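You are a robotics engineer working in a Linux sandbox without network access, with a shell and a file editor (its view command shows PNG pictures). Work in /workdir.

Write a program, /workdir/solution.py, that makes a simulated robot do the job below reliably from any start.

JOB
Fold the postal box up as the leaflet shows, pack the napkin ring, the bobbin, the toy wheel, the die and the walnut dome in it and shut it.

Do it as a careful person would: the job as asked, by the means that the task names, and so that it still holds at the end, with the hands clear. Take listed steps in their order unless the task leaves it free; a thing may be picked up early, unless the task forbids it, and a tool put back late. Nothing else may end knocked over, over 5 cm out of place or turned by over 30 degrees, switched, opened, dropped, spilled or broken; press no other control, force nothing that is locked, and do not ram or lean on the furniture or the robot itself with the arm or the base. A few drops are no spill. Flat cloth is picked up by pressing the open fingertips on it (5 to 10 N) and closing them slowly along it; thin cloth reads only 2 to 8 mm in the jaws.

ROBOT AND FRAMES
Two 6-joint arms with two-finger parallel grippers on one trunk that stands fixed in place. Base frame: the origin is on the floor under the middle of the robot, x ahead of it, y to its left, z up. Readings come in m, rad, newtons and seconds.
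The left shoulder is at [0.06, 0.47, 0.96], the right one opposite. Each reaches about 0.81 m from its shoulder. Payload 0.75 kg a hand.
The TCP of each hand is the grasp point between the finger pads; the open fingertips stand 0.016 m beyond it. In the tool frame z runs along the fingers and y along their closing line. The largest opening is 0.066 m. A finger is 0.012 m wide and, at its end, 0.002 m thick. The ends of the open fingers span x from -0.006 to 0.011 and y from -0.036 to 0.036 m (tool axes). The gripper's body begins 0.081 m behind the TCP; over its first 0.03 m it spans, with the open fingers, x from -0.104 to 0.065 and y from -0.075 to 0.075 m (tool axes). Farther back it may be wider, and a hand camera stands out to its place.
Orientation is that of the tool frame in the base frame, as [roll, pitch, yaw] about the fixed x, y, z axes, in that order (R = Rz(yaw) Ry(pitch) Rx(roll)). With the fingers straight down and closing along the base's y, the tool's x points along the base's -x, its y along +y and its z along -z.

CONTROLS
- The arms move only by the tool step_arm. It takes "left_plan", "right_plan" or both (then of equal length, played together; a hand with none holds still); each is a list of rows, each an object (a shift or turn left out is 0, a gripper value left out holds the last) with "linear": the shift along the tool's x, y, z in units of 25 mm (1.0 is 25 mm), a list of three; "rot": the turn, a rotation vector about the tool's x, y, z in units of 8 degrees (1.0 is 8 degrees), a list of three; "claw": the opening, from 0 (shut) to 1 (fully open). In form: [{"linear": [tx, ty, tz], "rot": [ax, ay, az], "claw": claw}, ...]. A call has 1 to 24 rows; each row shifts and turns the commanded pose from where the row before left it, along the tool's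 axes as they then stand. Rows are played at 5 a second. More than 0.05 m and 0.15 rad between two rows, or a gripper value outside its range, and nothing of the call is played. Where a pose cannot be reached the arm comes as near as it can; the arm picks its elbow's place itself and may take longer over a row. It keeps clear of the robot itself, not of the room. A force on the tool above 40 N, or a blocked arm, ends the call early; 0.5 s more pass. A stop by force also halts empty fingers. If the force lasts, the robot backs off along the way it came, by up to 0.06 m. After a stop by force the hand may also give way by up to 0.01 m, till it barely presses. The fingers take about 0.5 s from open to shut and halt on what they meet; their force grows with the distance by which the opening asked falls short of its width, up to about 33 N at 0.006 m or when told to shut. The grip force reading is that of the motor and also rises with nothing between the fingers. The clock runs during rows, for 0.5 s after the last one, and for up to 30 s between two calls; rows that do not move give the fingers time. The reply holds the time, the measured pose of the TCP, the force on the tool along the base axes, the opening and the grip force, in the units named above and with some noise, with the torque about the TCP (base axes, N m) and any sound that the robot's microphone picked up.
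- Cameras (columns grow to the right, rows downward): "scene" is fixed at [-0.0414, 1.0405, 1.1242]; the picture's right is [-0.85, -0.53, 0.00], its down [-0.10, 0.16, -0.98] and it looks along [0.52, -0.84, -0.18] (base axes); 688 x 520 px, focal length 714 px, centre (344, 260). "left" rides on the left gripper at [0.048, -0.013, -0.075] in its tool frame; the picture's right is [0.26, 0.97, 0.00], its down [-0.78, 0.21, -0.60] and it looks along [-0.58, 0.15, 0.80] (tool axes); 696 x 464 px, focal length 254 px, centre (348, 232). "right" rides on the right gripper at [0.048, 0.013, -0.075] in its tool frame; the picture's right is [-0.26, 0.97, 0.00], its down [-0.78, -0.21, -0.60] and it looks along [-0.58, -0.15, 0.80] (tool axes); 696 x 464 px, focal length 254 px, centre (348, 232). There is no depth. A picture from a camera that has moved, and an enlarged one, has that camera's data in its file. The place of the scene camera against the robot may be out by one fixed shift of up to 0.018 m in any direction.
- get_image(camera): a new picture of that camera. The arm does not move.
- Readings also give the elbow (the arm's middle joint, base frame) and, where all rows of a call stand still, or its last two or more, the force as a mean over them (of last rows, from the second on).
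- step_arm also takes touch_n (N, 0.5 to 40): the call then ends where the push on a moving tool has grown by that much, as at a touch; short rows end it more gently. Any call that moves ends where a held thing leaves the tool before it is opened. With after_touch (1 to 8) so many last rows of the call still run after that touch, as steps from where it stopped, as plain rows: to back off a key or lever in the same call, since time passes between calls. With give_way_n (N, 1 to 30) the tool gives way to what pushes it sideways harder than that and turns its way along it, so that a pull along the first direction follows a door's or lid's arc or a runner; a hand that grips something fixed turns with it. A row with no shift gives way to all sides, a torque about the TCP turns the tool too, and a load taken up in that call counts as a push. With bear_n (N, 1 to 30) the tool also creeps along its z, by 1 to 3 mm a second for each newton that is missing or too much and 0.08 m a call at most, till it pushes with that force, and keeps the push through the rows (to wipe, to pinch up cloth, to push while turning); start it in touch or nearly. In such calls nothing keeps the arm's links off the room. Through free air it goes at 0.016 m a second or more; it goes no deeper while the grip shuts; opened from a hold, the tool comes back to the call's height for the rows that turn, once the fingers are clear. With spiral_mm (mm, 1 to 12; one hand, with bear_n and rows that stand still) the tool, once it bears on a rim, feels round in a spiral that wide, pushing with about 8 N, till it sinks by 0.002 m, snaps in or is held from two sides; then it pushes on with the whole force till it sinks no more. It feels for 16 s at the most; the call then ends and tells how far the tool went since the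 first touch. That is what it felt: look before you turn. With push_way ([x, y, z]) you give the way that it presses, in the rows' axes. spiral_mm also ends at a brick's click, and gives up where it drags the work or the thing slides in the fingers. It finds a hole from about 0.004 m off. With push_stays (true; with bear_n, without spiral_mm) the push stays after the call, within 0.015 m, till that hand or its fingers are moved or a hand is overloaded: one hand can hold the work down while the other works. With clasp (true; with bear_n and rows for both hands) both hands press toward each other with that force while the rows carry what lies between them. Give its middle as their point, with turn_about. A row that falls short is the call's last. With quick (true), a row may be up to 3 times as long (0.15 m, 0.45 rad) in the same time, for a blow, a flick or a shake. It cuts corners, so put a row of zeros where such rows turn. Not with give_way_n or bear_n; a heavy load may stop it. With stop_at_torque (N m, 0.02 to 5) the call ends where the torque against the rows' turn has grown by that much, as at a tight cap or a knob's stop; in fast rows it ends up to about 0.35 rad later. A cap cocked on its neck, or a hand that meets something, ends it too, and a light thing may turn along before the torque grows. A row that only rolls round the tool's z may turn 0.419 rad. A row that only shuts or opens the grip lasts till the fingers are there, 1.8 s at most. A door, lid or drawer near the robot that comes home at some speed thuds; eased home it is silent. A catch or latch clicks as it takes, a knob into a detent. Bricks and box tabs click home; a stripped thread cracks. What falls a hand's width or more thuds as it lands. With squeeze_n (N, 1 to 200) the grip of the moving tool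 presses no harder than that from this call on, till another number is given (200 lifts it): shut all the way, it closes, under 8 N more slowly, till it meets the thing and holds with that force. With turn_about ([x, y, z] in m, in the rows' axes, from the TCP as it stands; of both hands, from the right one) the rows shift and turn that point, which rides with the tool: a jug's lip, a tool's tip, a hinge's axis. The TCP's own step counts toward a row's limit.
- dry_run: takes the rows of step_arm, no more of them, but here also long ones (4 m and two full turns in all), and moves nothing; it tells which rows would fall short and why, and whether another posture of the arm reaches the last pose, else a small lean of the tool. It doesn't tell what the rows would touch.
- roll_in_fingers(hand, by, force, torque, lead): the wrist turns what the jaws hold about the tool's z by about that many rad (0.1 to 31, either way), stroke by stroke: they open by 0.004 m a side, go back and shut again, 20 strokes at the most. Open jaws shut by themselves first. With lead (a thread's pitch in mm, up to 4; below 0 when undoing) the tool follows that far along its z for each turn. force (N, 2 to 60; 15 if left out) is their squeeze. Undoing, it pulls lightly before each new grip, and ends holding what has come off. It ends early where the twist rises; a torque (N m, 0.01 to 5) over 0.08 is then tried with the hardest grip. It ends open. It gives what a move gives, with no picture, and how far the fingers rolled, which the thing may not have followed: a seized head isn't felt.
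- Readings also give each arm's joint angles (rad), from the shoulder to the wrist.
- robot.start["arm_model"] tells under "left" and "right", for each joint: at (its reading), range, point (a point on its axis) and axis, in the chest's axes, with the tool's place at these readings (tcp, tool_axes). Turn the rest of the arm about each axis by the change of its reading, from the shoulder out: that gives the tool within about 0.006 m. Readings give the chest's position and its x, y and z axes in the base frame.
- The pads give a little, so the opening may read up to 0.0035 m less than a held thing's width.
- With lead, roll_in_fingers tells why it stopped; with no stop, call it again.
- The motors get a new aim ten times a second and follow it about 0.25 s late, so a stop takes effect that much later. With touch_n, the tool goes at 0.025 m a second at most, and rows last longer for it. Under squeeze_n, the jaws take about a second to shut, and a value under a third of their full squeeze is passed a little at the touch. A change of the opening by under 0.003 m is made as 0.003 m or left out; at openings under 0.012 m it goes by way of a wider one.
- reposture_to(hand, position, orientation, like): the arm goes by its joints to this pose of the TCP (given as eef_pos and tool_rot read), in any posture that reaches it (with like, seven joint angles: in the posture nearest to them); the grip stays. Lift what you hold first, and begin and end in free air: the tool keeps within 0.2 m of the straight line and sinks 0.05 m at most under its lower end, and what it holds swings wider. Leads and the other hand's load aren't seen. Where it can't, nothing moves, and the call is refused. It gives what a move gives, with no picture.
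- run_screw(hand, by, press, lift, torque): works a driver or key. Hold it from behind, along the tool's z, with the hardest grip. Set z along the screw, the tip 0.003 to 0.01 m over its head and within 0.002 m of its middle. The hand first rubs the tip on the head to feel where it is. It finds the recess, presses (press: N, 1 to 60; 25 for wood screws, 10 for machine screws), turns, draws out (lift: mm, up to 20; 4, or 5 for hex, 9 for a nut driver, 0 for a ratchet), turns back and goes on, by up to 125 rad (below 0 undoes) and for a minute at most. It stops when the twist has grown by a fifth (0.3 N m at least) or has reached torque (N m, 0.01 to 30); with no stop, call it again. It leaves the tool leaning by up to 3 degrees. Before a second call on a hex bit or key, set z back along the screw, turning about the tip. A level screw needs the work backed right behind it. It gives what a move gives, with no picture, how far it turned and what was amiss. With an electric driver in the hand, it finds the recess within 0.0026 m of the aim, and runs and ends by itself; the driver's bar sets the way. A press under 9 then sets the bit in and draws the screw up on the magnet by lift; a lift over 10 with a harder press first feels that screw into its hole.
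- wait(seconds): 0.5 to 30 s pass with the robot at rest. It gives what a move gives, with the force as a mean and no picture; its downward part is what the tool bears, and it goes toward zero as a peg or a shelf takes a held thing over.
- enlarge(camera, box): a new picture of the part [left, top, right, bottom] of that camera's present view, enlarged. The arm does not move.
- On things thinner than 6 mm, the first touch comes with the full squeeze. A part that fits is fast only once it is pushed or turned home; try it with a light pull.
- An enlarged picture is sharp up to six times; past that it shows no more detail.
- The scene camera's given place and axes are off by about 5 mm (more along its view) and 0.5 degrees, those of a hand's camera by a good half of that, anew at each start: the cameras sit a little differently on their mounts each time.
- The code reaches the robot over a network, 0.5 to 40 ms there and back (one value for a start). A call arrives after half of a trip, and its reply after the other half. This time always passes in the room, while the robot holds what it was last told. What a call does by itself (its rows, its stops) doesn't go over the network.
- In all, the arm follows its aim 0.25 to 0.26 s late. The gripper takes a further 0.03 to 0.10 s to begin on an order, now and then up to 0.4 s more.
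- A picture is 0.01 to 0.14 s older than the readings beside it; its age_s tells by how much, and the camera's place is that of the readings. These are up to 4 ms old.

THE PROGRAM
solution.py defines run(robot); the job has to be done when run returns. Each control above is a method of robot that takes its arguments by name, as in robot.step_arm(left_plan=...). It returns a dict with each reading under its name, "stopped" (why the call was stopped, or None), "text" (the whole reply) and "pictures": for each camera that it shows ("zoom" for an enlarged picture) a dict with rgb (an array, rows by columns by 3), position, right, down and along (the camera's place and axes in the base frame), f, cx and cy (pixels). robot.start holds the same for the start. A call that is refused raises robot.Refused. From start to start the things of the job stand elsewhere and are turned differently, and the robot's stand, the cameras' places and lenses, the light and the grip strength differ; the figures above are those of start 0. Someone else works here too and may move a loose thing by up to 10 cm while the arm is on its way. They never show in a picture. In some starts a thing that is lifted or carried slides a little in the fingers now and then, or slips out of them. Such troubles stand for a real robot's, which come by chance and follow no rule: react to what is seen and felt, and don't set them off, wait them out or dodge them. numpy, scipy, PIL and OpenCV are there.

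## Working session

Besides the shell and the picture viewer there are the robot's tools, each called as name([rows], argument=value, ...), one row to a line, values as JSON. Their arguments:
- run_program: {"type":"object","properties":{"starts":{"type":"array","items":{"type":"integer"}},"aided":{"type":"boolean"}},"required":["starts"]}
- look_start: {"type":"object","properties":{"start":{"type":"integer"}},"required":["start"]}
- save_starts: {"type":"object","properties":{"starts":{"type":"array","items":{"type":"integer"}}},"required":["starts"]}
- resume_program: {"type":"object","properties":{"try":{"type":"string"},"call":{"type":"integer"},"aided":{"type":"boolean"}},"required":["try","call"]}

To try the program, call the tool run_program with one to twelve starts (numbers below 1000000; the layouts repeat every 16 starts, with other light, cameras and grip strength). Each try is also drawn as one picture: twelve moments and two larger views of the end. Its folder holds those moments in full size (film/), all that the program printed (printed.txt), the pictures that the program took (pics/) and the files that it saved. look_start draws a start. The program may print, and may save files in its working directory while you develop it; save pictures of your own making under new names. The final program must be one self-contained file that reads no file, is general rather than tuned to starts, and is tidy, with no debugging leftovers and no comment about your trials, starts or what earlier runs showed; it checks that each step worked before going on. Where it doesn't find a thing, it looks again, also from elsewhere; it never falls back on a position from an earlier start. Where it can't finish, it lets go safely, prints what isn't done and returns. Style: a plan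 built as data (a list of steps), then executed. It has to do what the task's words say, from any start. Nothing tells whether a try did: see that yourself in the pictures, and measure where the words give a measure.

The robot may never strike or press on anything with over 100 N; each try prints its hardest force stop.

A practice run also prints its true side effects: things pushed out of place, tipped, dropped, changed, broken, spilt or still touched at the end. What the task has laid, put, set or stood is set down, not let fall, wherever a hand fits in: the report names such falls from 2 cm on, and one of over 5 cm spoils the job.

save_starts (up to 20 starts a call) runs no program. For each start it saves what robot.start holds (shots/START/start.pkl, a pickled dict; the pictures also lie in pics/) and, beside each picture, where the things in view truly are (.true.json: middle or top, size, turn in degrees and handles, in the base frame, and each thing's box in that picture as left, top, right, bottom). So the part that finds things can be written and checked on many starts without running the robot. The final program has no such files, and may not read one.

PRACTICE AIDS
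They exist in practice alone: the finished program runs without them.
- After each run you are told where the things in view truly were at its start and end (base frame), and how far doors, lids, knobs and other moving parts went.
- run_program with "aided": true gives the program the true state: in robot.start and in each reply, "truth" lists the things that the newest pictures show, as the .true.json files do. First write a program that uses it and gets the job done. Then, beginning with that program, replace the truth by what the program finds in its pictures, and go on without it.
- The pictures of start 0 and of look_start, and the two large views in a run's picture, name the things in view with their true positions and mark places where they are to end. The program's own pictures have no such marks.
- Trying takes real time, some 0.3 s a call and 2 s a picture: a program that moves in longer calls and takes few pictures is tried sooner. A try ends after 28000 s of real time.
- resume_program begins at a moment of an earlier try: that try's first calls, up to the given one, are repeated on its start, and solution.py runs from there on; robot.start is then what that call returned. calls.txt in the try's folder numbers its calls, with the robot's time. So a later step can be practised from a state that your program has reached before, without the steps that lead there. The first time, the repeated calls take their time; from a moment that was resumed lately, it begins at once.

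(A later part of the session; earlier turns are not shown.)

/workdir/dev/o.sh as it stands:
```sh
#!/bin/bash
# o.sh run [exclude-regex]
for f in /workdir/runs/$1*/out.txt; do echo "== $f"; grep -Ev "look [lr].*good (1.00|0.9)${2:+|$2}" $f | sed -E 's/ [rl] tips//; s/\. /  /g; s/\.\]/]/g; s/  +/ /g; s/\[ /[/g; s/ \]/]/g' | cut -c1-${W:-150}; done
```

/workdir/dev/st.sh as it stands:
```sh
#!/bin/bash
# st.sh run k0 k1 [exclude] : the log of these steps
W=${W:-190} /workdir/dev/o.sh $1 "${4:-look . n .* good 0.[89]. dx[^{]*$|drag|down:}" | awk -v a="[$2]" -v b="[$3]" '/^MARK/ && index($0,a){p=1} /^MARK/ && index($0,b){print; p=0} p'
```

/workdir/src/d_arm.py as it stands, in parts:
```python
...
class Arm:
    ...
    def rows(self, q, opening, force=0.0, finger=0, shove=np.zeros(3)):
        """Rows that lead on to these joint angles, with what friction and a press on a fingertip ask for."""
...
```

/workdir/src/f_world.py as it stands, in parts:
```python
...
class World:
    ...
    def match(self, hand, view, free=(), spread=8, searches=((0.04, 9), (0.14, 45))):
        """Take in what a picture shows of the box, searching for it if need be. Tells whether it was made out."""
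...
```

run_program(starts=[16,30,17,19,21,22], aided=true)

```text
start 16: the program ran to its end; ended at 1909 s after 1011 calls; force stops 0; side effects: none; picture: runs/105_start16/film.png
truly, at the start (base frame, m): postal box middle [0.539, -0.195, 0.741], turned 179.0 degrees; napkin ring middle [0.47, 0.077, 0.754], turned -84.0 degrees; postal box inside top [0.539, -0.196, 0.743], turned 179.0 degrees; bobbin middle [0.589, 0.221, 0.756], turned -76.0 degrees; toy wheel middle [0.591, 0.071, 0.75], turned -118.0 degrees; die middle [0.695, 0.192, 0.755], turned -42.0 degrees; walnut dome middle [0.663, 0.124, 0.754], turned -111.0 degrees; postal box right front ear middle [0.438, -0.083, 0.741], turned to -0.0 degrees (shut 90.0, open 0.0); postal box right side middle [0.436, -0.193, 0.741], turned to 0.0 degrees (shut 90.0, open 0.0); postal box front wall middle [0.541, -0.086, 0.741], turned to -0.0 degrees (shut 90.0, open 0.0); postal box wall top middle [0.541, -0.061, 0.741], turned to 0.0 degrees (shut 90.0, open 0.0); postal box inner wall middle [0.541, -0.037, 0.741], turned to 0.0 degrees (shut 90.0, open 0.0); postal box right back ear middle [0.434, -0.3, 0.741], turned to 0.0 degrees (shut 90.0, open 0.0); brass corner pin middle [0.347, 0.433, 0.788], turned -90.0 degrees; brass corner pin middle [0.299, 0.433, 0.788], turned -90.0 degrees; postal box back wall middle [0.537, -0.303, 0.741], turned to -0.0 degrees (shut 90.0, open 0.0)
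truly, at the end (base frame, m): postal box inside top [0.484, 0.012, 0.743], turned 180.0 degrees; brass corner pin middle [0.299, 0.481, 0.788], turned -90.0 degrees; brass corner pin middle [0.299, 0.433, 0.788], turned -90.0 degrees; brass corner pin middle [0.347, 0.481, 0.788], turned -90.0 degrees; brass corner pin middle [0.347, 0.433, 0.788], turned -90.0 degrees; drilled pin block middle [0.323, 0.457, 0.758], turned -90.0 degrees; cross divider middle [0.28, 0.602, 0.771], turned -90.0 degrees; cross divider middle [0.328, 0.602, 0.771], turned -90.0 degrees; cross divider middle [0.376, 0.602, 0.771], turned -90.0 degrees; small slotted board middle [0.328, 0.603, 0.749], turned -90.0 degrees; walnut bay lid middle [0.46, 0.468, 0.756], turned -90.0 degrees; pine bay lid middle [0.46, 0.608, 0.756], turned -90.0 degrees; pine bay lid middle [0.546, 0.468, 0.756], turned -90.0 degrees
truly, parts that move: postal box right front ear turns from 90 (shut) to 0 (open) degrees: -0 at the start, -25.9 to 172 on the way, 89.5 at the end; postal box right side turns from 90 (shut) to 0 (open) degrees: 0 at the start, 0 to 147.8 on the way, 89.6 at the end; postal box front wall turns from 90 (shut) to 0 (open) degrees: -0 at the start, -5.2 to 91.3 on the way, 89.4 at the end; postal box wall top turns from 90 (shut) to 0 (open) degrees: 0 at the start, -0.4 to 83.2 on the way, 82.6 at the end; postal box inner wall turns from 90 (shut) to 0 (open) degrees: 0 at the start, -1.3 to 122.6 on the way, 96.4 at the end; postal box right back ear turns from 90 (shut) to 0 (open) degrees: 0 at the start, -26.2 to 172 on the way, 89.4 at the end; postal box back wall turns from 90 (shut) to 0 (open) degrees: -0 at the start, -0.5 to 90.6 on the way, 87.2 at the end; postal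 box left back ear turns from 90 (shut) to 0 (open) degrees: 0 at the start, -22.7 to 172 on the way, 89.4 at the end

start 30: the program ran to its end; ended at 2213 s after 1177 calls; force stops 2, the hardest at 40 N; side effects: none; picture: runs/105_start30/film.png
truly, at the start (base frame, m): postal box middle [0.531, -0.196, 0.741], turned -175.0 degrees; napkin ring middle [0.456, 0.033, 0.754], turned -90.0 degrees; postal box inside top [0.531, -0.197, 0.743], turned -175.0 degrees; bobbin middle [0.549, 0.169, 0.756], turned -86.0 degrees; toy wheel middle [0.604, 0.059, 0.75], turned -82.0 degrees; die middle [0.572, 0.23, 0.755], turned -72.0 degrees; walnut dome middle [0.642, 0.137, 0.754], turned -84.0 degrees; postal box right front ear middle [0.418, -0.095, 0.741], turned to -0.0 degrees (shut 90.0, open 0.0); postal box right side middle [0.428, -0.205, 0.741], turned to 0.0 degrees (shut 90.0, open 0.0); brass corner pin middle [0.347, 0.433, 0.788], turned -90.0 degrees; brass corner pin middle [0.299, 0.433, 0.788], turned -90.0 degrees; postal box front wall middle [0.521, -0.088, 0.741], turned to -0.0 degrees (shut 90.0, open 0.0); postal box wall top middle [0.519, -0.063, 0.741], turned to 0.0 degrees (shut 90.0, open 0.0); postal box inner wall middle [0.517, -0.039, 0.741], turned to 0.0 degrees (shut 90.0, open 0.0); brass corner pin middle [0.347, 0.481, 0.788], turned -90.0 degrees; brass corner pin middle [0.299, 0.481, 0.788], turned -90.0 degrees
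truly, at the end (base frame, m): postal box middle [0.476, 0.001, 0.741], turned -178.0 degrees; napkin ring middle [0.506, -0.035, 0.757], turned -86.0 degrees; postal box inside top [0.476, -0.001, 0.743], turned -178.0 degrees; bobbin middle [0.477, 0.007, 0.759], turned -100.0 degrees; toy wheel middle [0.446, -0.048, 0.753], turned -48.0 degrees; die middle [0.504, -0.024, 0.786], turned -155.0 degrees; walnut dome middle [0.426, 0.006, 0.762], turned -85.0 degrees; brass corner pin middle [0.299, 0.481, 0.788], turned -90.0 degrees; brass corner pin middle [0.299, 0.433, 0.788], turned -90.0 degrees; brass corner pin middle [0.347, 0.481, 0.788], turned -90.0 degrees; brass corner pin middle [0.347, 0.433, 0.788], turned -90.0 degrees; drilled pin block middle [0.323, 0.457, 0.758], turned -90.0 degrees; cross divider middle [0.28, 0.602, 0.771], turned -90.0 degrees; cross divider middle [0.328, 0.602, 0.771], turned -90.0 degrees; cross divider middle [0.376, 0.602, 0.771], turned -90.0 degrees; small slotted board middle [0.328, 0.603, 0.749], turned -90.0 degrees
truly, parts that move: postal box right front ear turns from 90 (shut) to 0 (open) degrees: -0 at the start, -27 to 171.2 on the way, 89.5 at the end; postal box right side turns from 90 (shut) to 0 (open) degrees: 0 at the start, 0 to 146.5 on the way, 88.5 at the end; postal box front wall turns from 90 (shut) to 0 (open) degrees: -0 at the start, -3.2 to 90.7 on the way, 89.4 at the end; postal box wall top turns from 90 (shut) to 0 (open) degrees: 0 at the start, -0.3 to 80.2 on the way, 78.6 at the end; postal box inner wall turns from 90 (shut) to 0 (open) degrees: 0 at the start, -1 to 138.5 on the way, 100.3 at the end; postal box right back ear turns from 90 (shut) to 0 (open) degrees: 0 at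 the start, -27.3 to 172 on the way, 87.8 at the end; postal box back wall turns from 90 (shut) to 0 (open) degrees: -0 at the start, -2.3 to 90.6 on the way, 44.3 at the end; postal box left front ear turns from 90 (shut) to 0 (open) degrees: -0 at the start, -34.5 to 172 on the way, 89.5 at the end

start 17: the program ran to its end; ended at 1590 s after 844 calls; force stops 0; side effects: none; picture: runs/105_start17/film.png
truly, at the start (base frame, m): postal box middle [0.261, -0.195, 0.741], turned 120.0 degrees; napkin ring middle [0.415, 0.015, 0.754], turned -128.0 degrees; postal box inside top [0.26, -0.195, 0.743], turned 120.0 degrees; bobbin middle [0.496, 0.049, 0.756], turned -125.0 degrees; toy wheel middle [0.463, -0.054, 0.75], turned -127.0 degrees; die middle [0.575, -0.016, 0.755], turned -102.0 degrees; walnut dome middle [0.571, -0.095, 0.754], turned -138.0 degrees; leaflet middle [0.423, -0.413, 0.873], turned -132.0 degrees; postal box left front ear middle [0.408, -0.229, 0.741], turned to -0.0 degrees (shut 90.0, open 0.0); postal box front wall middle [0.356, -0.141, 0.741], turned to -0.0 degrees (shut 90.0, open 0.0); postal box left side middle [0.313, -0.284, 0.741], turned to 0.0 degrees (shut 90.0, open 0.0); postal box wall top middle [0.377, -0.129, 0.741], turned to -0.0 degrees (shut 90.0, open 0.0); postal box right front ear middle [0.306, -0.05, 0.741], turned to -0.0 degrees (shut 90.0, open 0.0); postal box inner wall middle [0.398, -0.117, 0.741], turned to 0.0 degrees (shut 90.0, open 0.0); postal box right side middle [0.21, -0.105, 0.741], turned to 0.0 degrees (shut 90.0, open 0.0); postal box left back ear middle [0.219, -0.337, 0.741], turned to 0.0 degrees (shut 90.0, open 0.0)
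truly, at the end (base frame, m): postal box middle [0.407, -0.01, 0.741], turned 144.0 degrees; napkin ring middle [0.6, -0.231, 0.754], turned -125.0 degrees; postal box inside top [0.406, -0.011, 0.743], turned 144.0 degrees; bobbin middle [0.243, -0.401, 0.756], turned 85.0 degrees; toy wheel middle [0.638, 0.083, 0.75], turned -81.0 degrees; die middle [0.575, -0.016, 0.755], turned -102.0 degrees; walnut dome middle [0.571, -0.095, 0.754], turned -138.0 degrees; leaflet middle [0.423, -0.413, 0.873], turned -132.0 degrees; postal box lid flap middle [0.241, -0.235, 0.839], turned to 56.6 degrees (shut 90.0, open 0.0); brass corner pin middle [0.518, 0.378, 0.788], turned -135.0 degrees; postal box left lid wing middle [0.35, -0.214, 0.807], turned to 96.2 degrees (shut 90.0, open 0.0); brass corner pin middle [0.552, 0.412, 0.788], turned -135.0 degrees; brass corner pin middle [0.552, 0.344, 0.788], turned -135.0 degrees; postal box lid middle [0.288, -0.172, 0.791], turned to -1.9 degrees (shut 90.0, open 0.0); brass corner pin middle [0.586, 0.378, 0.788], turned -135.0 degrees; drilled pin block middle [0.552, 0.378, 0.758], turned -135.0 degrees
truly, parts that move: postal box left front ear turns from 90 (shut) to 0 (open) degrees: -0 at the start, -38.3 to 171.5 on the way, 89.5 at the end; postal box front wall turns from 90 (shut) to 0 (open) degrees: -0 at the start, -1.5 to 90.7 on the way, 89.4 at the end; postal box left side turns from 90 (shut) to 0 (open) degrees: 0 at the start, 0 to 151.4 on the way, 88.7 at the end; postal box wall top turns from 90 (shut) to 0 (open) degrees: -0 at the start, -0.3 to 83.4 on the way, 81 at the end; postal box right front ear turns from 90 (shut) to 0 (open) degrees: -0 at the start, -29.5 to 169.4 on the way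, 89.5 at the end; postal box inner wall turns from 90 (shut) to 0 (open) degrees: 0 at the start, 0 to 154.5 on the way, 97.9 at the end; postal box right side turns from 90 (shut) to 0 (open) degrees: 0 at the start, 0 to 149.2 on the way, 88.6 at the end; postal box left back ear turns from 90 (shut) to 0 (open) degrees: 0 at the start, -38.8 to 170.5 on the way, 87.5 at the end

start 19: the program ran to its end; ended at 1614 s after 844 calls; force stops 0; side effects: none; picture: runs/105_start19/film.png
truly, at the start (base frame, m): postal box middle [0.255, -0.203, 0.741], turned 140.0 degrees; napkin ring middle [0.468, 0.045, 0.754], turned -119.0 degrees; postal box inside top [0.254, -0.204, 0.743], turned 140.0 degrees; bobbin middle [0.523, 0.001, 0.756], turned -124.0 degrees; toy wheel middle [0.474, -0.061, 0.75], turned -117.0 degrees; die middle [0.605, -0.07, 0.755], turned -96.0 degrees; walnut dome middle [0.562, -0.12, 0.754], turned -128.0 degrees; leaflet middle [0.421, -0.424, 0.873], turned -136.0 degrees; postal box left side middle [0.334, -0.269, 0.741], turned to 0.0 degrees (shut 90.0, open 0.0); postal box left front ear middle [0.405, -0.184, 0.741], turned to -0.0 degrees (shut 90.0, open 0.0); postal box left back ear middle [0.265, -0.352, 0.741], turned to 0.0 degrees (shut 90.0, open 0.0); postal box right front ear middle [0.247, -0.052, 0.741], turned to -0.0 degrees (shut 90.0, open 0.0); postal box inner wall middle [0.356, -0.082, 0.741], turned to 0.0 degrees (shut 90.0, open 0.0); postal box wall top middle [0.34, -0.101, 0.741], turned to 0.0 degrees (shut 90.0, open 0.0); postal box front wall middle [0.324, -0.12, 0.741], turned to -0.0 degrees (shut 90.0, open 0.0); postal box back wall middle [0.185, -0.286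, 0.741], turned to -0.0 degrees (shut 90.0, open 0.0)
truly, at the end (base frame, m): postal box middle [0.464, 0.014, 0.741], turned 143.0 degrees; napkin ring middle [0.61, 0.123, 0.754], turned -104.0 degrees; postal box inside top [0.463, 0.012, 0.743], turned 143.0 degrees; bobbin middle [0.584, 0.189, 0.756], turned -71.0 degrees; toy wheel middle [0.641, -0.165, 0.75], turned -148.0 degrees; die middle [0.605, -0.07, 0.755], turned -96.0 degrees; walnut dome middle [0.562, -0.12, 0.754], turned -128.0 degrees; leaflet middle [0.421, -0.433, 0.873], turned -135.0 degrees; postal box lid flap middle [0.31, -0.189, 0.862], turned to 56.8 degrees (shut 90.0, open 0.0); brass corner pin middle [0.518, 0.378, 0.788], turned -135.0 degrees; brass corner pin middle [0.552, 0.412, 0.788], turned -135.0 degrees; postal box left lid wing middle [0.411, -0.178, 0.808], turned to 102.1 degrees (shut 90.0, open 0.0); brass corner pin middle [0.552, 0.344, 0.788], turned -135.0 degrees; brass corner pin middle [0.586, 0.378, 0.788], turned -135.0 degrees; postal box lid middle [0.347, -0.14, 0.793], turned to 38.5 degrees (shut 90.0, open 0.0); drilled pin block middle [0.552, 0.378, 0.758], turned -135.0 degrees
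truly, parts that move: postal box left side turns from 90 (shut) to 0 (open) degrees: 0 at the start, 0 to 149.7 on the way, 88.7 at the end; postal box left front ear turns from 90 (shut) to 0 (open) degrees: -0 at the start, -32.3 to 170.8 on the way, 89.5 at the end; postal box left back ear turns from 90 (shut) to 0 (open) degrees: 0 at the start, -32.8 to 171.4 on the way, 90.3 at the end; postal box right front ear turns from 90 (shut) to 0 (open) degrees: -0 at the start, -36.7 to 171.6 on the way, 89.9 at the end; postal box inner wall turns from 90 (shut) to 0 (open) degrees: 0 at the start, 0 to 153.9 on the way, 100.8 at the end; postal box wall top turns from 90 (shut) to 0 (open) degrees: 0 at the start, -0.2 to 83.7 on the way, 78.1 at the end; postal box front wall turns from 90 (shut) to 0 (open) degrees: -0 at the start, -2.3 to 91.3 on the way, 89.5 at the end; postal box back wall turns from 90 (shut) to 0 (open) degrees: -0 at the start, -1.8 to 2.2 on the way, 0.6 at the end

start 21: the program ran to its end; ended at 1740 s after 955 calls; force stops 1, the hardest at 50 N; side effects: none; picture: runs/105_start21/film.png
truly, at the start (base frame, m): postal box middle [0.314, -0.273, 0.741], turned 130.0 degrees; napkin ring middle [0.455, 0.01, 0.754], turned -165.0 degrees; postal box inside top [0.312, -0.274, 0.743], turned 130.0 degrees; bobbin middle [0.572, -0.046, 0.756], turned -160.0 degrees; toy wheel middle [0.501, -0.078, 0.75], turned -154.0 degrees; die middle [0.609, -0.084, 0.755], turned -137.0 degrees; walnut dome middle [0.552, -0.155, 0.754], turned -124.0 degrees; leaflet middle [0.445, -0.469, 0.873], turned -135.0 degrees; postal box left side middle [0.38, -0.352, 0.741], turned to 0.0 degrees (shut 90.0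, open 0.0); postal box left front ear middle [0.464, -0.281, 0.741], turned to -0.0 degrees (shut 90.0, open 0.0); postal box front wall middle [0.397, -0.203, 0.741], turned to -0.0 degrees (shut 90.0, open 0.0); postal box wall top middle [0.416, -0.187, 0.741], turned to 0.0 degrees (shut 90.0, open 0.0); postal box inner wall middle [0.435, -0.172, 0.741], turned to 0.0 degrees (shut 90.0, open 0.0); postal box left back ear middle [0.297, -0.421, 0.741], turned to 0.0 degrees (shut 90.0, open 0.0); postal box back wall middle [0.23, -0.342, 0.741], turned to -0.0 degrees (shut 90.0, open 0.0); postal box right side middle [0.247, -0.193, 0.741], turned to 0.0 degrees (shut 90.0, open 0.0)
truly, at the end (base frame, m): postal box middle [0.439, -0.054, 0.741], turned 144.0 degrees; postal box inside top [0.438, -0.055, 0.743], turned 144.0 degrees; leaflet middle [0.445, -0.469, 0.873], turned -135.0 degrees
truly, parts that move: postal box left side turns from 90 (shut) to 0 (open) degrees: 0 at the start, 0 to 151.8 on the way, 89.6 at the end; postal box left front ear turns from 90 (shut) to 0 (open) degrees: -0 at the start, -39.8 to 172 on the way, 89.5 at the end; postal box front wall turns from 90 (shut) to 0 (open) degrees: -0 at the start, -0.8 to 90.8 on the way, 89.4 at the end; postal box wall top turns from 90 (shut) to 0 (open) degrees: 0 at the start, -0.5 to 82.6 on the way, 80 at the end; postal box inner wall turns from 90 (shut) to 0 (open) degrees: 0 at the start, 0 to 154.5 on the way, 98.9 at the end; postal box left back ear turns from 90 (shut) to 0 (open) degrees: 0 at the start, -40.3 to 170.4 on the way, 89.6 at the end; postal box back wall turns from 90 (shut) to 0 (open) degrees: -0 at the start, -0.6 to 90.6 on the way, 87.2 at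 the end; postal box right side turns from 90 (shut) to 0 (open) degrees: 0 at the start, 0 to 150.5 on the way, 89.6 at the end

start 22: the program ran to its end; ended at 1306 s after 709 calls; force stops 0; side effects: none; picture: runs/105_start22/film.png
truly, at the start (base frame, m): postal box middle [0.271, -0.194, 0.741], turned 127.0 degrees; napkin ring middle [0.447, -0.059, 0.754], turned -137.0 degrees; postal box inside top [0.27, -0.195, 0.743], turned 127.0 degrees; bobbin middle [0.453, 0.067, 0.756], turned -118.0 degrees; toy wheel middle [0.491, -0.11, 0.75], turned -134.0 degrees; die middle [0.597, -0.049, 0.755], turned -134.0 degrees; walnut dome middle [0.56, -0.086, 0.754], turned -141.0 degrees; leaflet middle [0.42, -0.425, 0.873], turned -135.0 degrees; postal box left side middle [0.332, -0.277, 0.741], turned to 0.0 degrees (shut 90.0, open 0.0); postal box left front ear middle [0.421, -0.211, 0.741], turned to -0.0 degrees (shut 90.0, open 0.0); postal box right front ear middle [0.298, -0.045, 0.741], turned to -0.0 degrees (shut 90.0, open 0.0); postal box left back ear middle [0.246, -0.34, 0.741], turned to 0.0 degrees (shut 90.0, open 0.0); postal box inner wall middle [0.398, -0.1, 0.741], turned to 0.0 degrees (shut 90.0, open 0.0); postal box wall top middle [0.378, -0.114, 0.741], turned to -0.0 degrees (shut 90.0, open 0.0); postal box front wall middle [0.358, -0.129, 0.741], turned to -0.0 degrees (shut 90.0, open 0.0); postal box back wall middle [0.184, -0.258, 0.741], turned to -0.0 degrees (shut 90.0, open 0.0)
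truly, at the end (base frame, m): postal box middle [0.505, 0.036, 0.742], turned 139.0 degrees; napkin ring middle [0.666, -0.203, 0.754], turned -152.0 degrees; postal box inside top [0.503, 0.035, 0.743], turned 139.0 degrees; bobbin middle [0.54, -0.158, 0.756], turned -147.0 degrees; toy wheel middle [0.611, -0.146, 0.75], turned -106.0 degrees; die middle [0.597, -0.049, 0.755], turned -134.0 degrees; walnut dome middle [0.56, -0.086, 0.754], turned -141.0 degrees; leaflet middle [0.42, -0.425, 0.873], turned -135.0 degrees; brass corner pin middle [0.552, 0.344, 0.788], turned -135.0 degrees; brass corner pin middle [0.586, 0.378, 0.788], turned -135.0 degrees; drilled pin block middle [0.552, 0.378, 0.758], turned -135.0 degrees; postal box lid flap middle [0.299, -0.196, 0.742], turned to 0.3 degrees (shut 90.0, open 0.0)
truly, parts that move: postal box left side turns from 90 (shut) to 0 (open) degrees: 0 at the start, 0 to 151.9 on the way, 89.4 at the end; postal box left front ear turns from 90 (shut) to 0 (open) degrees: -0 at the start, -40.3 to 167.8 on the way, 89.5 at the end; postal box right front ear turns from 90 (shut) to 0 (open) degrees: -0 at the start, -30.7 to 172 on the way, 89.5 at the end; postal box left back ear turns from 90 (shut) to 0 (open) degrees: 0 at the start, -40.7 to 172 on the way, 88.8 at the end; postal box inner wall turns from 90 (shut) to 0 (open) degrees: 0 at the start, 0 to 144.1 on the way, 95.6 at the end; postal box wall top turns from 90 (shut) to 0 (open) degrees: -0 at the start, -0.4 to 85.2 on the way, 83.4 at the end; postal box front wall turns from 90 (shut) to 0 (open) degrees: -0 at the start, -0.9 to 90.8 on the way, 89.3 at the end; postal box back wall turns from 90 (shut) to 0 (open) degrees: -0 at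 the start, -4.3 to 1.6 on the way, -0.5 at the end
```

```bash
cd /workdir; for s in 17 19 22 30 21 16; do echo == $s; grep -n "Trying\|STOP\|BUG\|Failed\|Error\|CLIP\|SystemExit" runs/105_start$s/out.txt | cut -c1-200; grep MARK runs/105_start$s/out.txt | tail -1; done
```

```text
== 17
135:Trying to turn the right front ear in: the toy wheel was not where it had been seen.
443:Trying to pack the napkin ring: the napkin ring was not where it had been seen.
450:Trying to pack the napkin ring: there is no place for the box where the hands can do this.
459:Trying to pack the napkin ring: there is no place for the box where the hands can do this.
466:Trying to pack the napkin ring: there is no place for the box where the hands can do this.
475:Trying to pack the napkin ring: there is no place for the box where the hands can do this.
482:Trying to pack the napkin ring: there is no place for the box where the hands can do this.
491:    if OPT['fails']>OPT.get('maxfails',2): raise SystemExit
493:SystemExit
MARK 746 1388s 1071s  [23] pack the napkin ring
== 19
175:Trying to turn the left back ear in: the box has moved.
312:   STOP 598 stopped in row 12 (left hand): the held thing left the tool; the commanded pose is now the measured one
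433:Trying to raise the back wall: there is no place for the box where the hands can do this.
440:Trying to raise the back wall: there is no place for the box where the hands can do this.
453:    raise Failed(f"could not {step.what}")
454:lib.Failed: could not raise the back wall
MARK 788 1483s 1053s  [22] raise the back wall
== 22
276:Trying to lock the front wall: the inner wall does not go over.
374:    raise Failed(f"could not {step.what}")
375:lib.Failed: could not fold the right lid wing to 50 degrees
MARK 593 1092s 833s  [15] fold the right lid wing to 50 degrees
== 30
57:   STOP 101 stopped in row 2 (right hand): the held thing left the tool; the commanded pose is now the measured one
362:   STOP 709 stopped in row 2 (left hand): the held thing left the tool; the commanded pose is now the measured one
500:Trying to pack the toy wheel: there is no way to carry the toy wheel.
511:Trying to pack the toy wheel: there is no way to carry the toy wheel.
528:   CLIP 1029 row 1 (row 1: the arm can't take that pose from this posture; short by 0.0 m and 0.087 rad)
532:Trying to pack the walnut dome: the left arm fell short.
542:   STOP 1053 stopped in row 1 (left hand): the force on the tool passed its limit at 40 N (the readings are from after the stop); the
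543:Trying to pack the walnut dome: a move of the left arm was stopped in row 1 (left hand): the force on the tool passed its limit at 40 N (the readings are from after the stop); the commanded pose i
550:Trying to shut the lid: the toy wheel slipped out.
590:   STOP 1165 stopped in row 2 (left hand): the force on the tool passed its limit at 40 N (the readings are from after the stop); the
600:    raise Failed(f"could not {step.what}")
601:lib.Failed: could not shut the lid
MARK 1063 2006s 1395s  [28] shut the lid
== 21
77:   STOP 138 stopped in row 1 (right hand): the held thing left the tool; the commanded pose is now the measured one
285:   STOP 551 stopped in row 10 (left hand): the held thing left the tool; the commanded pose is now the measured one
288:   STOP 562 stopped in row 1 (left hand): the held thing left the tool; the commanded pose is now the measured one
289:   STOP 563 stopped in row 1 (left hand): the held thing left the tool; the commanded pose is now the measured one
292:   STOP 566 stopped in row 2 (left hand): the held thing left the tool; the commanded pose is now the measured one
293:   STOP 567 stopped in row 2 (left hand): the held thing left the tool; the commanded pose is now the measured one
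372:   STOP 707 stopped in row 8 (right hand): the force on the tool passed its limit at 50 N (the readings are from after the stop); th
373:Trying to fold the left lid wing to 50 degrees: a move of the right arm was stopped in row 8 (right hand): the force on the tool passed its limit at 50 N (the readings are from after the stop); th
374:   STOP 708 stopped in row 2 (right hand): the held thing left the tool; the commanded pose is now the measured one
MARK 952 1730s 1240s  [30] end
== 16
128:   STOP 208 stopped in row 2 (right hand): the held thing left the tool; the commanded pose is now the measured one
369:   STOP 693 stopped in row 2 (right hand): the held thing left the tool; the commanded pose is now the measured one
MARK 1009 1901s 1340s  [30] end
```

```bash
cd /workdir && echo == 22; dev/st.sh 105_start22 15 16 'doubt' | cut -c1-170 | head -90
```

```text
== 22
MARK 593 1092s 833s [15] fold the right lid wing to 50 degrees
 route from [0.2 0.28] 45 -> [0.369 0.312] 52 right cost 0.00 score 1.30 {'most': 44} (1, 0)
 T 595 {right back ear: 90}
 600 drag: [75.4 24.8 2.4] [20.7 22.5 2.7] lag [6.3 -0.4 -1] F [-8 -4 16] w 54.7/56.0 sq 0
 601 drag: [133.1 14.5 2.8] [78.6 9.8 2.7] lag [3.1 -0.7 -1.2] F [-7 5 16] w 54.7/56.0 sq 0
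 602 drag: [188.7 3.5 3.3] [134.5 -3.6 3.6] lag [1.7 -0.5 -1.9] F [-7 8 18] w 54.6/56.0 sq 0
 T 605 {box: (0.461, 0.009, 46.0, 0)}
 route from [0.336 0.314] 47 -> here right cost 0.10 score 1.16 {'most': 44} (1, 0)
 613 touch: [-186.2 116.6 -2.5] [-186.2 50.8 0.4] lag [0.1 -0.6 1.3] F [-2 -1 7] w 65.9/66.0 sq 0
 616 down: [-186.2 113.6 -2.5] [-186 50.7 0.4] lag [-0.1 -0.2 1.4] F [3 2 23] w 62.9/62.3 sq 0
 618 pry 1 60.8: [-186.2 111.8 1.4] [-186 51.2 0.2] lag [-0.1 0.2 1.6] F [7 9 29] w 60.6/51.3 sq 15
 619 pry 9 59.7: [-186.4 104.1 7.9] [-186.1 51.4 0.5] lag [0.1 3 2.3] F [5 5 28] w 53.3/51.3 sq 0
 route from [0.338 0.311] 47 -> [0.409 0.312] 52 right cost 0.00 score 1.30 {'most': 44} (1, 0)
 T 628 {wall top: 83}
 628 look: no fit
 634 drag: [31.5 -4.4 3.7] [-23.6 -7.1 3.8] lag [-0.1 1.1 -1] F [-3 5 11] w 55.2/56.0 sq 0
 635 drag: [53.4 -6.1 3.6] [-0.9 -10.8 3.9] lag [10 -0.1 -1] F [-8 -0 20] w 54.5/56.0 sq 0
 T 638 {box: (0.502, 0.04, 47.0, 0)}
 route from [0.388 0.318] 48 -> here right cost 0.00 score 1.30 {'most': 44} (1, 0)
 646 touch: [-213.9 115 -2.3] [-213.5 51 0.8] lag [2.5 -0 1.1] F [-7 -2 9] w 64.0/66.0 sq 0
 649 down: [-213.6 113 -2.6] [-213.4 52.3 0.1] lag [-0.1 -1.2 1.7] F [-1 1 21] w 60.8/60.9 sq 0
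 651 pry 1 59.4: [-213.6 112 1.4] [-213.4 52.6 0.3] lag [-0.2 -0.1 1.7] F [4 9 26] w 59.4/49.5 sq 19
 652 pry 9 58.4: [-213.7 110.2 9.2] [-213.5 52.3 0.5] lag [-0.1 0.2 1.7] F [4 9 28] w 58.5/49.5 sq 17
 653 pry 18 56.4: [-213 99.3 15.6] [-213.2 53 1] lag [-0.5 3.2 2.7] F [9 6 27] w 48.6/49.5 sq 0
 T 658 {right lid wing: 9}
 route from [0.387 0.318] 48 -> here right cost 0.00 score 1.30 {'most': 44} (1, 0)
 T 661 {left side: 89}
 665 touch: [-210.8 114.7 -2.4] [-211 51 0.4] lag [-0.1 0.2 0.8] F [-5 -2 10] w 63.8/66.0 sq 1
 668 down: [-210.9 113.2 -2.3] [-210.9 51.3 0.4] lag [-0 -0.9 0.9] F [2 2 27] w 61.9/60.7 sq 2
 670 pry 1 59.4: [-211.1 111.1 1.4] [-211.1 51.7 0.4] lag [0.2 0 1.1] F [5 8 28] w 59.4/50.0 sq 19
 671 pry 9 58.1: [-211.5 107.4 8.4] [-211.2 54.1 0.6] lag [0.5 -0.3 1.5] F [2 9 26] w 53.9/50.0 sq 11
 T 676 {right lid wing: 10, back wall: -1, left lid wing: 1}
 route from [0.387 0.319] 48 -> here right cost 0.00 score 1.30 {'most': 44} (1, 0)
 683 touch: [-212 114.5 -2.6] [-212.1 49.6 0.4] lag [1 0.9 1] F [-3 -2 10] w 65.0/66.0 sq 0
 686 down: [-212.6 112.5 -2.9] [-212.4 50.7 -0.2] lag [0.5 -1.1 1.5] F [1 1 23] w 61.9/61.9 sq 0
 688 pry 3 56.0: [-213 107.1 3.2] [-212.8 56.3 0.4] lag [0.7 -0 1.2] F [3 8 29] w 50.8/47.5 sq 9
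 route from [0.389 0.321] 48 -> here right cost 0.00 score 1.30 {'most': 44} (1, 0)
 698 touch: [-211 116.2 -2.5] [-211.2 50.3 0.4] lag [0.1 -0.3 1.1] F [-3 -1 16] w 65.9/66.0 sq 0
 701 down: [-211.1 113.7 -2.6] [-211.1 50.6 0] lag [0.1 -0.9 1.4] F [-0 1 25] w 63.1/61.8 sq 0
 703 pry 3 59.4: [-211.4 107.6 3.4] [-211.2 53.4 0.3] lag [0.3 0.4 1.4] F [4 8 24] w 54.2/50.5 sq 10
 T 707 {back wall: 0, box: (0.505, 0.036, 49.0, 0)}
Traceback (most recent call last):
 File "/workdir/dev/rig.py", line 108, in go
 OPT['step']=k; OPT['level']=levels.get(k,1); mark(w,k,plan[k].what); carry_out(w,P,plan[k:])
 ~~~~~~~~~^^^^^^^^^^^^^^
 File "/workdir/src/m_run.py", line 49, in carry_out
 raise Failed(f"could not {step.what}")
lib.Failed: could not fold the right lid wing to 50 degrees
```

```bash
cd /workdir && echo == 19; dev/st.sh 105_start19 21 23 'xxx' | cut -c1-190 | head -70; echo == 17; dev/st.sh 105_start17 22 24 'xxx' | cut -c1-190 | head -60
```

```text
== 19
MARK 763 1435s 1024s [21] lift the lid
 route from [0.332 0.328] 53 -> here right cost 0.27 score 0.94 {'grip': (0, 1, 12), 'top': 50} 
 775 pin: [0.7 2.6 1.2] [-0.9 -0 1.8] lag [0.1 -1.2 1] F [2 7 23] w 3.1/4.0 sq 0
 779 grip: [-299.6 -1.1 13.1] [-301.3 -1.1 12] lag [-0.1 1.1 -0] F [-4 0 2] w 2.0/0.0 sq 33
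 780 lid 30: [-266.4 -1.1 114.7] [-268.4 -1.1 114.6] lag [1.8 1.1 3.1] F [3 1 -6] w 2.0/0.0 sq 33
 781 lid 50: [-214.4 -1.9 166.4] [-216.3 -1.9 167] lag [0.8 1.9 5.3] F [1 1 -12] w 2.0/0.0 sq 32
 782 lid 17: [-287.7 -0.9 75.6] [-289.6 -0.9 75] lag [1.1 1 -0.6] F [-2 -1 0] w 2.0/0.0 sq 33
 T 788 {wall top: 78, inner wall: 101, front wall: 90, right side: 88, lid flap: 54, box: (0.462, 0.009, 53.0, 0)}
MARK 788 1483s 1053s [22] raise the back wall
 route from [0.328 0.327] 53 -> here right cost 0.36 score 0.95 {'figures': (1, 28, 34)} 
 T 791 {lid: 13}
 797 pin: [26.3 1.5 1.4] [24.7 -1.1 2.1] lag [-0.5 -0.3 0.8] F [2 5 18] w 3.1/4.0 sq 0
 800 swing [44 12]: [-206.4 2.2 135.4] [-206.4 -2.7 132.9] lag [1.4 1.5 1.7] F [-5 1 2] w 5.5/6.0 sq 0
 801 swing [88 12]: [-71.2 3 172.5] [-71.3 -1.9 170] lag [1.8 0.6 1.6] F [-7 1 1] w 5.5/6.0 sq 0
 T 806 {lid flap: 57, right back ear: 87, box: (0.464, 0.014, 53.0, 0)}
 doubt 4.4 806 look r n 428 good 0.89 dx [-7.1 1.9 0.6] err [2.1 -3.9] 0.3 {'back wall': (2, None), 'lid': (37, None)}
 T 811 {lid: 38, back wall: 1, left back ear: 90}
 route from [0.335 0.326] 53 -> here left cost 0.10 score -1.41 {'figures': (1, 0, 34)} 
Trying to raise the back wall: there is no place for the box where the hands can do this.
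 items die 3.0 0.89 [-1.2 0.4] toy 3.1 0.89 [-0.7 0.4] wal 6.8 0.74 [0.8 -0.6] nap 7.2 0.75 [0.8 0.9] bob 13.7 0.48 [-1.2 0.4]
 items die 2.9 0.89 [0.4 -1.2] wal 3.1 0.89 [0.9 -3.7] toy 3.1 0.89 [-0.6 0.3] nap 7.2 0.75 [0.9 0.8] bob 7.2 0.73 [-0.1 -0.2]
 route from [0.334 0.326] 53 -> here left cost 0.10 score -1.41 {'figures': (1, 0, 34)} 
Trying to raise the back wall: there is no place for the box where the hands can do this.
 doubt 4.7 825 look l n 243 good 0.89 dx [1.9 1.6 0.2] err [2.7 -7.1] -0.2 {'back wall': (0, 1), 'lid': (40, 38)}
 items toy 2.9 0.89 [-0.3 0.2] die 3.3 0.88 [-0.8 0.2] wal 6.3 0.76 [1.2 -0.8] nap 7.3 0.75 [1.7 0.7] bob 12.7 0.51 [-0.3 0.7]
 items toy 2.9 0.89 [-0.3 0.5] die 3.3 0.88 [-0.8 0.5] nap 5.6 0.87 [2.2 1] wal 6.3 0.76 [1.2 -0.5] bob 9.6 0.66 [0.2 -0]
 items wal 2.1 0.93 [-0.2 -0.8] toy 2.9 0.89 [-0.2 0.2] die 3.3 0.88 [-0.7 0.2] nap 5.6 0.87 [2.3 0.7] bob 9.6 0.66 [0.3 -0.3]
Traceback (most recent call last):
 File "/workdir/dev/rig.py", line 108, in go
 OPT['step']=k; OPT['level']=levels.get(k,1); mark(w,k,plan[k].what); carry_out(w,P,plan[k:])
 ~~~~~~~~~^^^^^^^^^^^^^^
 File "/workdir/src/m_run.py", line 49, in carry_out
 raise Failed(f"could not {step.what}")
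lib.Failed: could not raise the back wall
== 17
MARK 726 1342s 1044s [22] raise the back wall
 route from [0.375 0.298] 52 -> here right cost 0.36 score 0.95 {'figures': (1, 28, 34)} 
 738 pin: [-2.3 2.5 1.4] [0.2 -1.9 1.5] lag [1.1 -0.3 1] F [-1 4 16] w 5.0/4.0 sq 0
 740 swing [49 6]: [-210.3 3.6 134] [-210.4 -1.3 131.4] lag [3.8 0.1 2.8] F [-4 -0 -0] w 5.5/6.0 sq 0
 741 swing [88 11]: [-75.6 3.3 170.9] [-75.6 -1.6 168.3] lag [2.9 0.4 4.3] F [-6 1 -0] w 5.5/6.0 sq 0
 T 746 {right back ear: 88}
MARK 746 1388s 1071s [23] pack the napkin ring
 route from [0.374 0.295] 52 -> [0.281 0.31] 53 left cost 0.00 score 0.48 {} 
 T 751 {back wall: 32}
 757 drag: [-22.2 33.2 1.6] [-78.7 32.1 1.5] lag [-0.4 1 -0.1] F [5 7 10] w 56.5/56.0 sq 1
 758 drag: [-59.2 30.8 1.6] [-114.2 28.8 1.3] lag [-7.8 2.6 0] F [9 6 18] w 55.0/56.0 sq 0
 T 761 {right back ear: 87, left back ear: 88, box: (0.43, -0.01, 54.0, 0)}
 route from [0.298 0.311] 54 -> [0.281 0.31] 53 left cost 0.00 score 0.48 {} 
 T 766 {back wall: 27}
 771 drag: [-22.4 3.9 1.6] [-77.4 4.3 1.2] lag [-2.6 0.6 0.1] F [10 -3 12] w 55.0/56.0 sq 0
 T 774 {back wall: 26, box: (0.418, -0.019, 54.0, 0)}
 route from [0.283 0.31] 54 -> [0.281 0.298] 53 left cost 0.00 score 0.48 {} 
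 782 drag: [-7.2 15 1.4] [-63 15 1.3] lag [-0.9 -3.1 0.2] F [2 -4 8] w 55.8/56.0 sq 0
 T 785 {back wall: 24, box: (0.407, -0.01, 54.0, 0)}
 route from [0.282 0.296] 54 -> here left cost 0.00 score 0.44 {} 
 T 790 {napkin ring: (0.6, -0.231, 0.754, 0)}
 790 spot napkin ring 0.00 moved [-26.2 0] err [-27.2 73.2] {'bob': 41.8, 'toy': 42.0, 'die': 39.0, 'wal': 42.2, 'nap': 33.9}
 T 792 {lid: -2}
 items wal 1.4 0.95 [2.7 2.8] die 3.7 0.85 [-0.3 2.3] toy 4.6 0.82 [1.2 3.8] nap 5.5 0.85 [1.2 1.3]
 T 794 {lid flap: 57, right lid wing: 96}
 items wal 1.4 0.95 [2.7 3.1] die 3.7 0.85 [-0.3 2.6] toy 4.6 0.82 [1.2 4.1] nap 5.5 0.85 [1.2 1.6] bob 5.6 0.91 [2.7 1.1]
Trying to pack the napkin ring: the napkin ring was not where it had been seen.
 items wal 1.6 0.94 [3.4 2] die 4.0 0.85 [-0.1 1] toy 4.4 0.83 [1.9 4.5] nap 4.4 0.90 [1.9 0.5]
 items wal 1.6 0.94 [3.6 2.3] die 4.0 0.85 [0.1 1.3] toy 4.4 0.83 [2.1 4.8] nap 4.4 0.90 [2.1 0.8] bob 5.7 0.90 [2.1 0.3]
 route from [0.282 0.296] 54 -> [0.321 0.274] 53 left cost 0.00 score -1.41 {} 
Trying to pack the napkin ring: there is no place for the box where the hands can do this.
 items wal 2.2 0.92 [2.8 1.9] die 3.8 0.85 [-0.7 0.9] toy 4.5 0.82 [1.3 2.9] nap 14.4 0.64 [0.8 -0.1]
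 items wal 2.2 0.92 [2.9 2.1] die 3.8 0.85 [-0.6 1.1] toy 4.5 0.82 [1.4 3.1] bob 5.6 0.89 [1.4 1.1] nap 14.4 0.64 [0.9 0.1]
 items wal 2.0 0.93 [1.2 1.5] die 3.8 0.85 [-0.8 1] toy 4.5 0.82 [1.2 3] bob 5.6 0.89 [1.2 1] nap 9.4 0.79 [1.2 1.5]
 route from [0.283 0.296] 54 -> [0.301 0.286] 53 left cost 0.00 score -1.41 {} 
Trying to pack the napkin ring: there is no place for the box where the hands can do this.
 items wal 2.3 0.91 [3 2.8] die 3.8 0.85 [-0.5 0.3] toy 4.7 0.82 [1.5 2.3] nap 5.0 0.86 [1.5 -0.2]
 items wal 2.3 0.91 [3 3.2] die 3.8 0.85 [-0.5 0.7] toy 4.7 0.82 [1.5 2.7] nap 5.0 0.86 [1.5 0.2] bob 5.4 0.91 [1.5 -0.3]
 route from [0.283 0.296] 54 -> [0.321 0.274] 53 left cost 0.00 score -1.41 {} 
Trying to pack the napkin ring: there is no place for the box where the hands can do this.
 items wal 1.9 0.93 [2.1 0.9] die 3.8 0.85 [0.1 0.4] toy 3.8 0.85 [0.6 1.9] nap 14.0 0.61 [0.6 -0.1]
 items wal 1.9 0.93 [2.5 1] die 3.4 0.87 [1 1.5] toy 3.8 0.85 [1 2] bob 4.8 0.92 [0 0] nap 14.0 0.61 [1 0]
 items wal 1.7 0.94 [1 0.6] die 2.2 0.92 [-0.5 0.6] toy 3.8 0.85 [1 2.1] bob 4.8 0.92 [-0 0.1] nap 7.6 0.82 [1 0.6]
 route from [0.284 0.296] 54 -> [0.321 0.286] 53 left cost 0.00 score -1.41 {} 
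Trying to pack the napkin ring: there is no place for the box where the hands can do this.
 items wal 2.0 0.93 [1.1 2.4] die 3.5 0.86 [0.6 1.4] toy 5.3 0.79 [2.1 3.4] nap 5.7 0.86 [1.1 -0.6]
 items wal 2.0 0.93 [1.2 2.5] die 3.5 0.86 [0.7 1.5] toy 5.3 0.79 [2.2 3.5] bob 5.5 0.90 [-0.3 0.5] nap 5.7 0.86 [1.2 -0.5]
 route from [0.284 0.295] 54 -> [0.321 0.274] 53 left cost 0.00 score -1.41 {} 
Trying to pack the napkin ring: there is no place for the box where the hands can do this.
Traceback (most recent call last):
 File "/workdir/dev/rig.py", line 108, in go
 OPT['step']=k; OPT['level']=levels.get(k,1); mark(w,k,plan[k].what); carry_out(w,P,plan[k:])
 ~~~~~~~~~^^^^^^^^^^^^^^
 File "/workdir/src/m_run.py", line 53, in carry_out
 take_stock(world, step)
 ~~~~~~~~~~^^^^^^^^^^^^^
 File "/workdir/dev/rig.py", line 75, in counted_stock
 if OPT['fails']>OPT.get('maxfails',2): raise SystemExit
 ^^^^^^^^^^^^^^^^
SystemExit
```

```bash
cd /workdir && cat > dev/pry.py <<'E'
"""all strokes that began with a pry, from the logs"""
import re,sys,glob
for f in sorted(sum((glob.glob(f'/workdir/runs/{r}_*/out.txt') for r in sys.argv[2:]),[])):
    ang={}; name=None; cur=None; rows=[]
    for l in open(f):
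        m=re.match(r'MARK.*\[(\d+)\] (.*)',l)
        if m:
            mm=re.match(r'fold the (.*) to',m[2]); name=mm and mm[1]; k=m[1]
        if l.startswith('   T'):
            for a,b in re.findall(r'([a-z ]+): (-?\d+)[,}]',l): ang[a.strip()]=int(b)
        if not name: continue
        A=lambda n:ang.get(n,0)+(ang.get('wall top',0) if n=='inner wall' else 0)
        m=re.match(r'\s+(\d+) (touch|down|pry|roll)(.*?): (\w) tips \[(.*?)\] \[(.*?)\].*F \[(.*?)\] w (.*)/(.*) sq (\d+)',l)
        if m:
            if m[2]=='touch': cur=dict(k=k,name=name,n=m[1],hand=m[4],start=A(name),seq=[],roll=0); rows.append(cur)
            elif m[2]=='pry': t,g=m[3].split(); cur['seq'].append(f"{t}:{float(m[8])-float(g):+.0f}/{m[10]}")
            elif m[2]=='down': cur['F']=m[7].split()[-1]
            elif m[2]=='roll': cur['roll']=m[3].split()[1]
        if 'doubt' in l and cur and 'end' not in cur and cur['name']==name: cur['end']=A(name)
    for c in rows:
        if c['seq'] and re.search(sys.argv[1],c['name']) and c['start']<25: print(f.split('/')[-2],c['k'],c['n'],c['hand'],c['name'][:10],c['start'],'->',c.get('end'),'F',c.get('F'),' '.join(c['seq']),'roll',c['roll'])
E
python dev/pry.py wing 103 104 105
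```

```text
103_start10 15 589 r right lid  0 -> 16 F 21. 1:-0/19 9:+0/17 18:+0/15 27:-9/0 roll 0
103_start10 15 624 r right lid  16 -> 67 F 28. 3:+0/12 15:-0/12 24:-1/6 roll 135
103_start10 17 661 r left lid w 1 -> 36 F 26. 3:+0/19 15:+0/15 24:-0/11 33:+0/6 39:-1/3 roll 0
103_start11 15 576 r right lid  0 -> 14 F 23. 1:+0/20 9:+0/17 18:+0/15 27:-8/0 roll 0
103_start11 15 594 r right lid  14 -> 66 F 21. 3:+0/13 15:-0/12 24:+0/6 roll 135
103_start11 17 636 r left lid w 0 -> 31 F 18. 3:+0/16 15:+0/16 24:+0/10 33:-1/6 39:-8/0 roll 135
103_start12 15 553 r right lid  0 -> 13 F 25. 1:-1/14 9:-0/18 18:+0/14 27:-12/0 roll 0
103_start12 15 574 r right lid  13 -> 39 F 23. 1:-0/15 9:-1/12 18:+0/9 27:+0/7 roll 115
103_start12 17 628 r left lid w 0 -> 9 F 29. 3:+0/15 roll 0
103_start12 17 653 r left lid w 9 -> 15 F 28. 3:-0/14 roll 0
103_start12 17 678 r left lid w 15 -> 66 F 22. 3:-0/14 15:+0/11 24:-1/6 roll 135
103_start6 15 541 r right lid  0 -> 25 F 26. 1:-0/19 9:+0/16 18:+0/13 27:-0/8 36:-7/0 roll 0
103_start6 17 600 r left lid w 0 -> 29 F 23. 3:+0/20 15:+0/14 24:+0/10 33:-1/5 39:-8/0 roll 0
104_start13 15 555 r right lid  0 -> 15 F 23. 1:+0/15 9:+0/13 18:-1/14 27:-9/0 roll 0
104_start13 15 573 r right lid  15 -> 69 F 23. 1:-0/12 9:-0/12 18:-0/10 27:-1/2 roll 135
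104_start13 17 638 r left lid w 1 -> 9 F 22. 3:-0/15 15:-9/0 roll 0
104_start13 17 656 r left lid w 9 -> 38 F 18. 3:+0/12 15:-0/12 24:-0/6 33:+0/5 39:-0/4 roll 107
104_start15 15 607 r right lid  0 -> 15 F 23. 1:+0/17 9:-0/18 18:-0/13 27:-8/0 roll 0
104_start15 15 625 r right lid  15 -> 72 F 21. 3:-0/13 12:+0/13 21:-0/8 roll 135
104_start15 17 663 r left lid w 0 -> 30 F 29. 3:-0/16 15:-0/15 24:+0/10 33:-0/6 39:-8/0 roll 0
104_start2 15 588 r right lid  1 -> 14 F 20. 3:-0/15 15:-0/15 24:-6/0 roll 0
104_start2 15 605 r right lid  14 -> 47 F 19. 1:-0/13 9:-0/15 18:-0/10 27:-0/5 roll 115
104_start2 17 658 r left lid w 0 -> 33 F 25. 3:-0/18 15:-1/16 24:+0/9 33:+0/6 39:+0/4 roll 0
104_start4 15 570 r right lid  0 -> 40 F 20. 1:+0/14 9:-0/14 18:-0/15 27:+0/10 36:-2/5 44:-1/4 roll 135
104_start4 17 615 r left lid w 1 -> 14 F 25. 3:+0/14 15:+0/14 24:-6/4 roll 0
104_start4 17 634 r left lid w 14 -> 38 F 20. 1:+0/12 9:-0/10 18:-0/7 27:-0/5 roll 135
104_start8 15 634 r right lid  0 -> 24 F 21. 1:+0/18 9:+0/16 18:-0/13 27:-1/9 36:-6/0 roll 0
104_start8 15 653 r right lid  24 -> 74 F 26. 3:-0/10 15:-0/9 roll 135
104_start8 17 691 r left lid w 0 -> 32 F 26. 3:+0/15 15:+0/14 24:-0/11 33:+0/6 39:-1/4 roll 0
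104_start9 15 539 r right lid  0 -> 20 F 19. 1:+0/16 9:-0/15 18:+0/13 27:+0/9 36:-9/0 roll 0
104_start9 15 558 r right lid  20 -> 72 F 26. 3:-0/12 15:+0/10 roll 135
104_start9 17 595 r left lid w 0 -> 8 F 16. 3:+0/14 15:-6/8 roll 0
104_start9 17 611 r left lid w 8 -> 35 F 29. 3:-0/12 15:-0/11 24:-2/7 33:+1/2 roll 135
105_start16 15 682 r right lid  0 -> 50 F 22. -0:+0/15 11:-4/10 20:+0/12 29:+1/7 38:+1/2 roll 109
105_start16 17 733 r left lid w 1 -> 32 F 18. 3:+0/20 15:-3/10 24:+0/11 33:+1/7 39:-1/4 roll 0
105_start17 15 578 r right lid  0 -> 39 F 18. 1:+0/19 9:+0/16 18:-0/14 27:+0/9 36:+0/6 44:-4/11 roll 115
105_start17 17 622 r left lid w 0 -> 36 F 22. 3:+0/16 15:-0/16 24:-0/10 33:+0/6 39:-0/4 roll 97
105_start19 15 644 r right lid  0 -> 39 F 21. 1:+0/16 9:-0/16 18:+0/12 27:+0/9 36:-0/6 44:+0/3 roll 109
105_start19 17 685 r left lid w 0 -> 29 F 23. 3:+0/18 15:-2/16 24:+0/10 33:-1/5 39:-7/0 roll 0
105_start21 15 604 r right lid  0 -> 8 F 27. 1:+0/15 9:+0/17 18:-6/0 roll 0
105_start21 15 621 r right lid  8 -> 21 F 28. 3:+0/14 15:-1/12 24:-4/4 roll 0
105_start21 15 638 r right lid  21 -> 69 F 19. 1:-0/13 9:-0/14 18:-1/10 roll 135
105_start21 17 676 r left lid w 0 -> 28 F 19. 3:+0/14 15:+0/15 24:-1/10 33:-0/7 39:-8/0 roll 0
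105_start22 15 613 r right lid  0 -> 0 F 23. 1:-0/15 9:-6/0 roll 0
105_start22 15 646 r right lid  0 -> 9 F 21. 1:+0/19 9:+0/17 18:-8/0 roll 0
105_start22 15 665 r right lid  9 -> 10 F 27. 1:+0/19 9:-4/11 roll 0
105_start22 15 683 r right lid  10 -> 10 F 23. 3:-5/9 roll 0
105_start22 15 698 r right lid  10 -> 10 F 25. 3:-5/10 roll 0
105_start30 15 730 r right lid  1 -> 33 F 22. -0:+0/14 8:-0/15 17:-0/13 26:-0/8 34:-0/4 roll 0
105_start30 17 784 r left lid w 1 -> 19 F 20. 3:-1/14 15:+0/14 24:-0/11 33:-8/0 roll 0
105_start30 17 807 r left lid w 19 -> 69 F 25. 1:+0/12 9:-0/11 18:-0/9 roll 135
```

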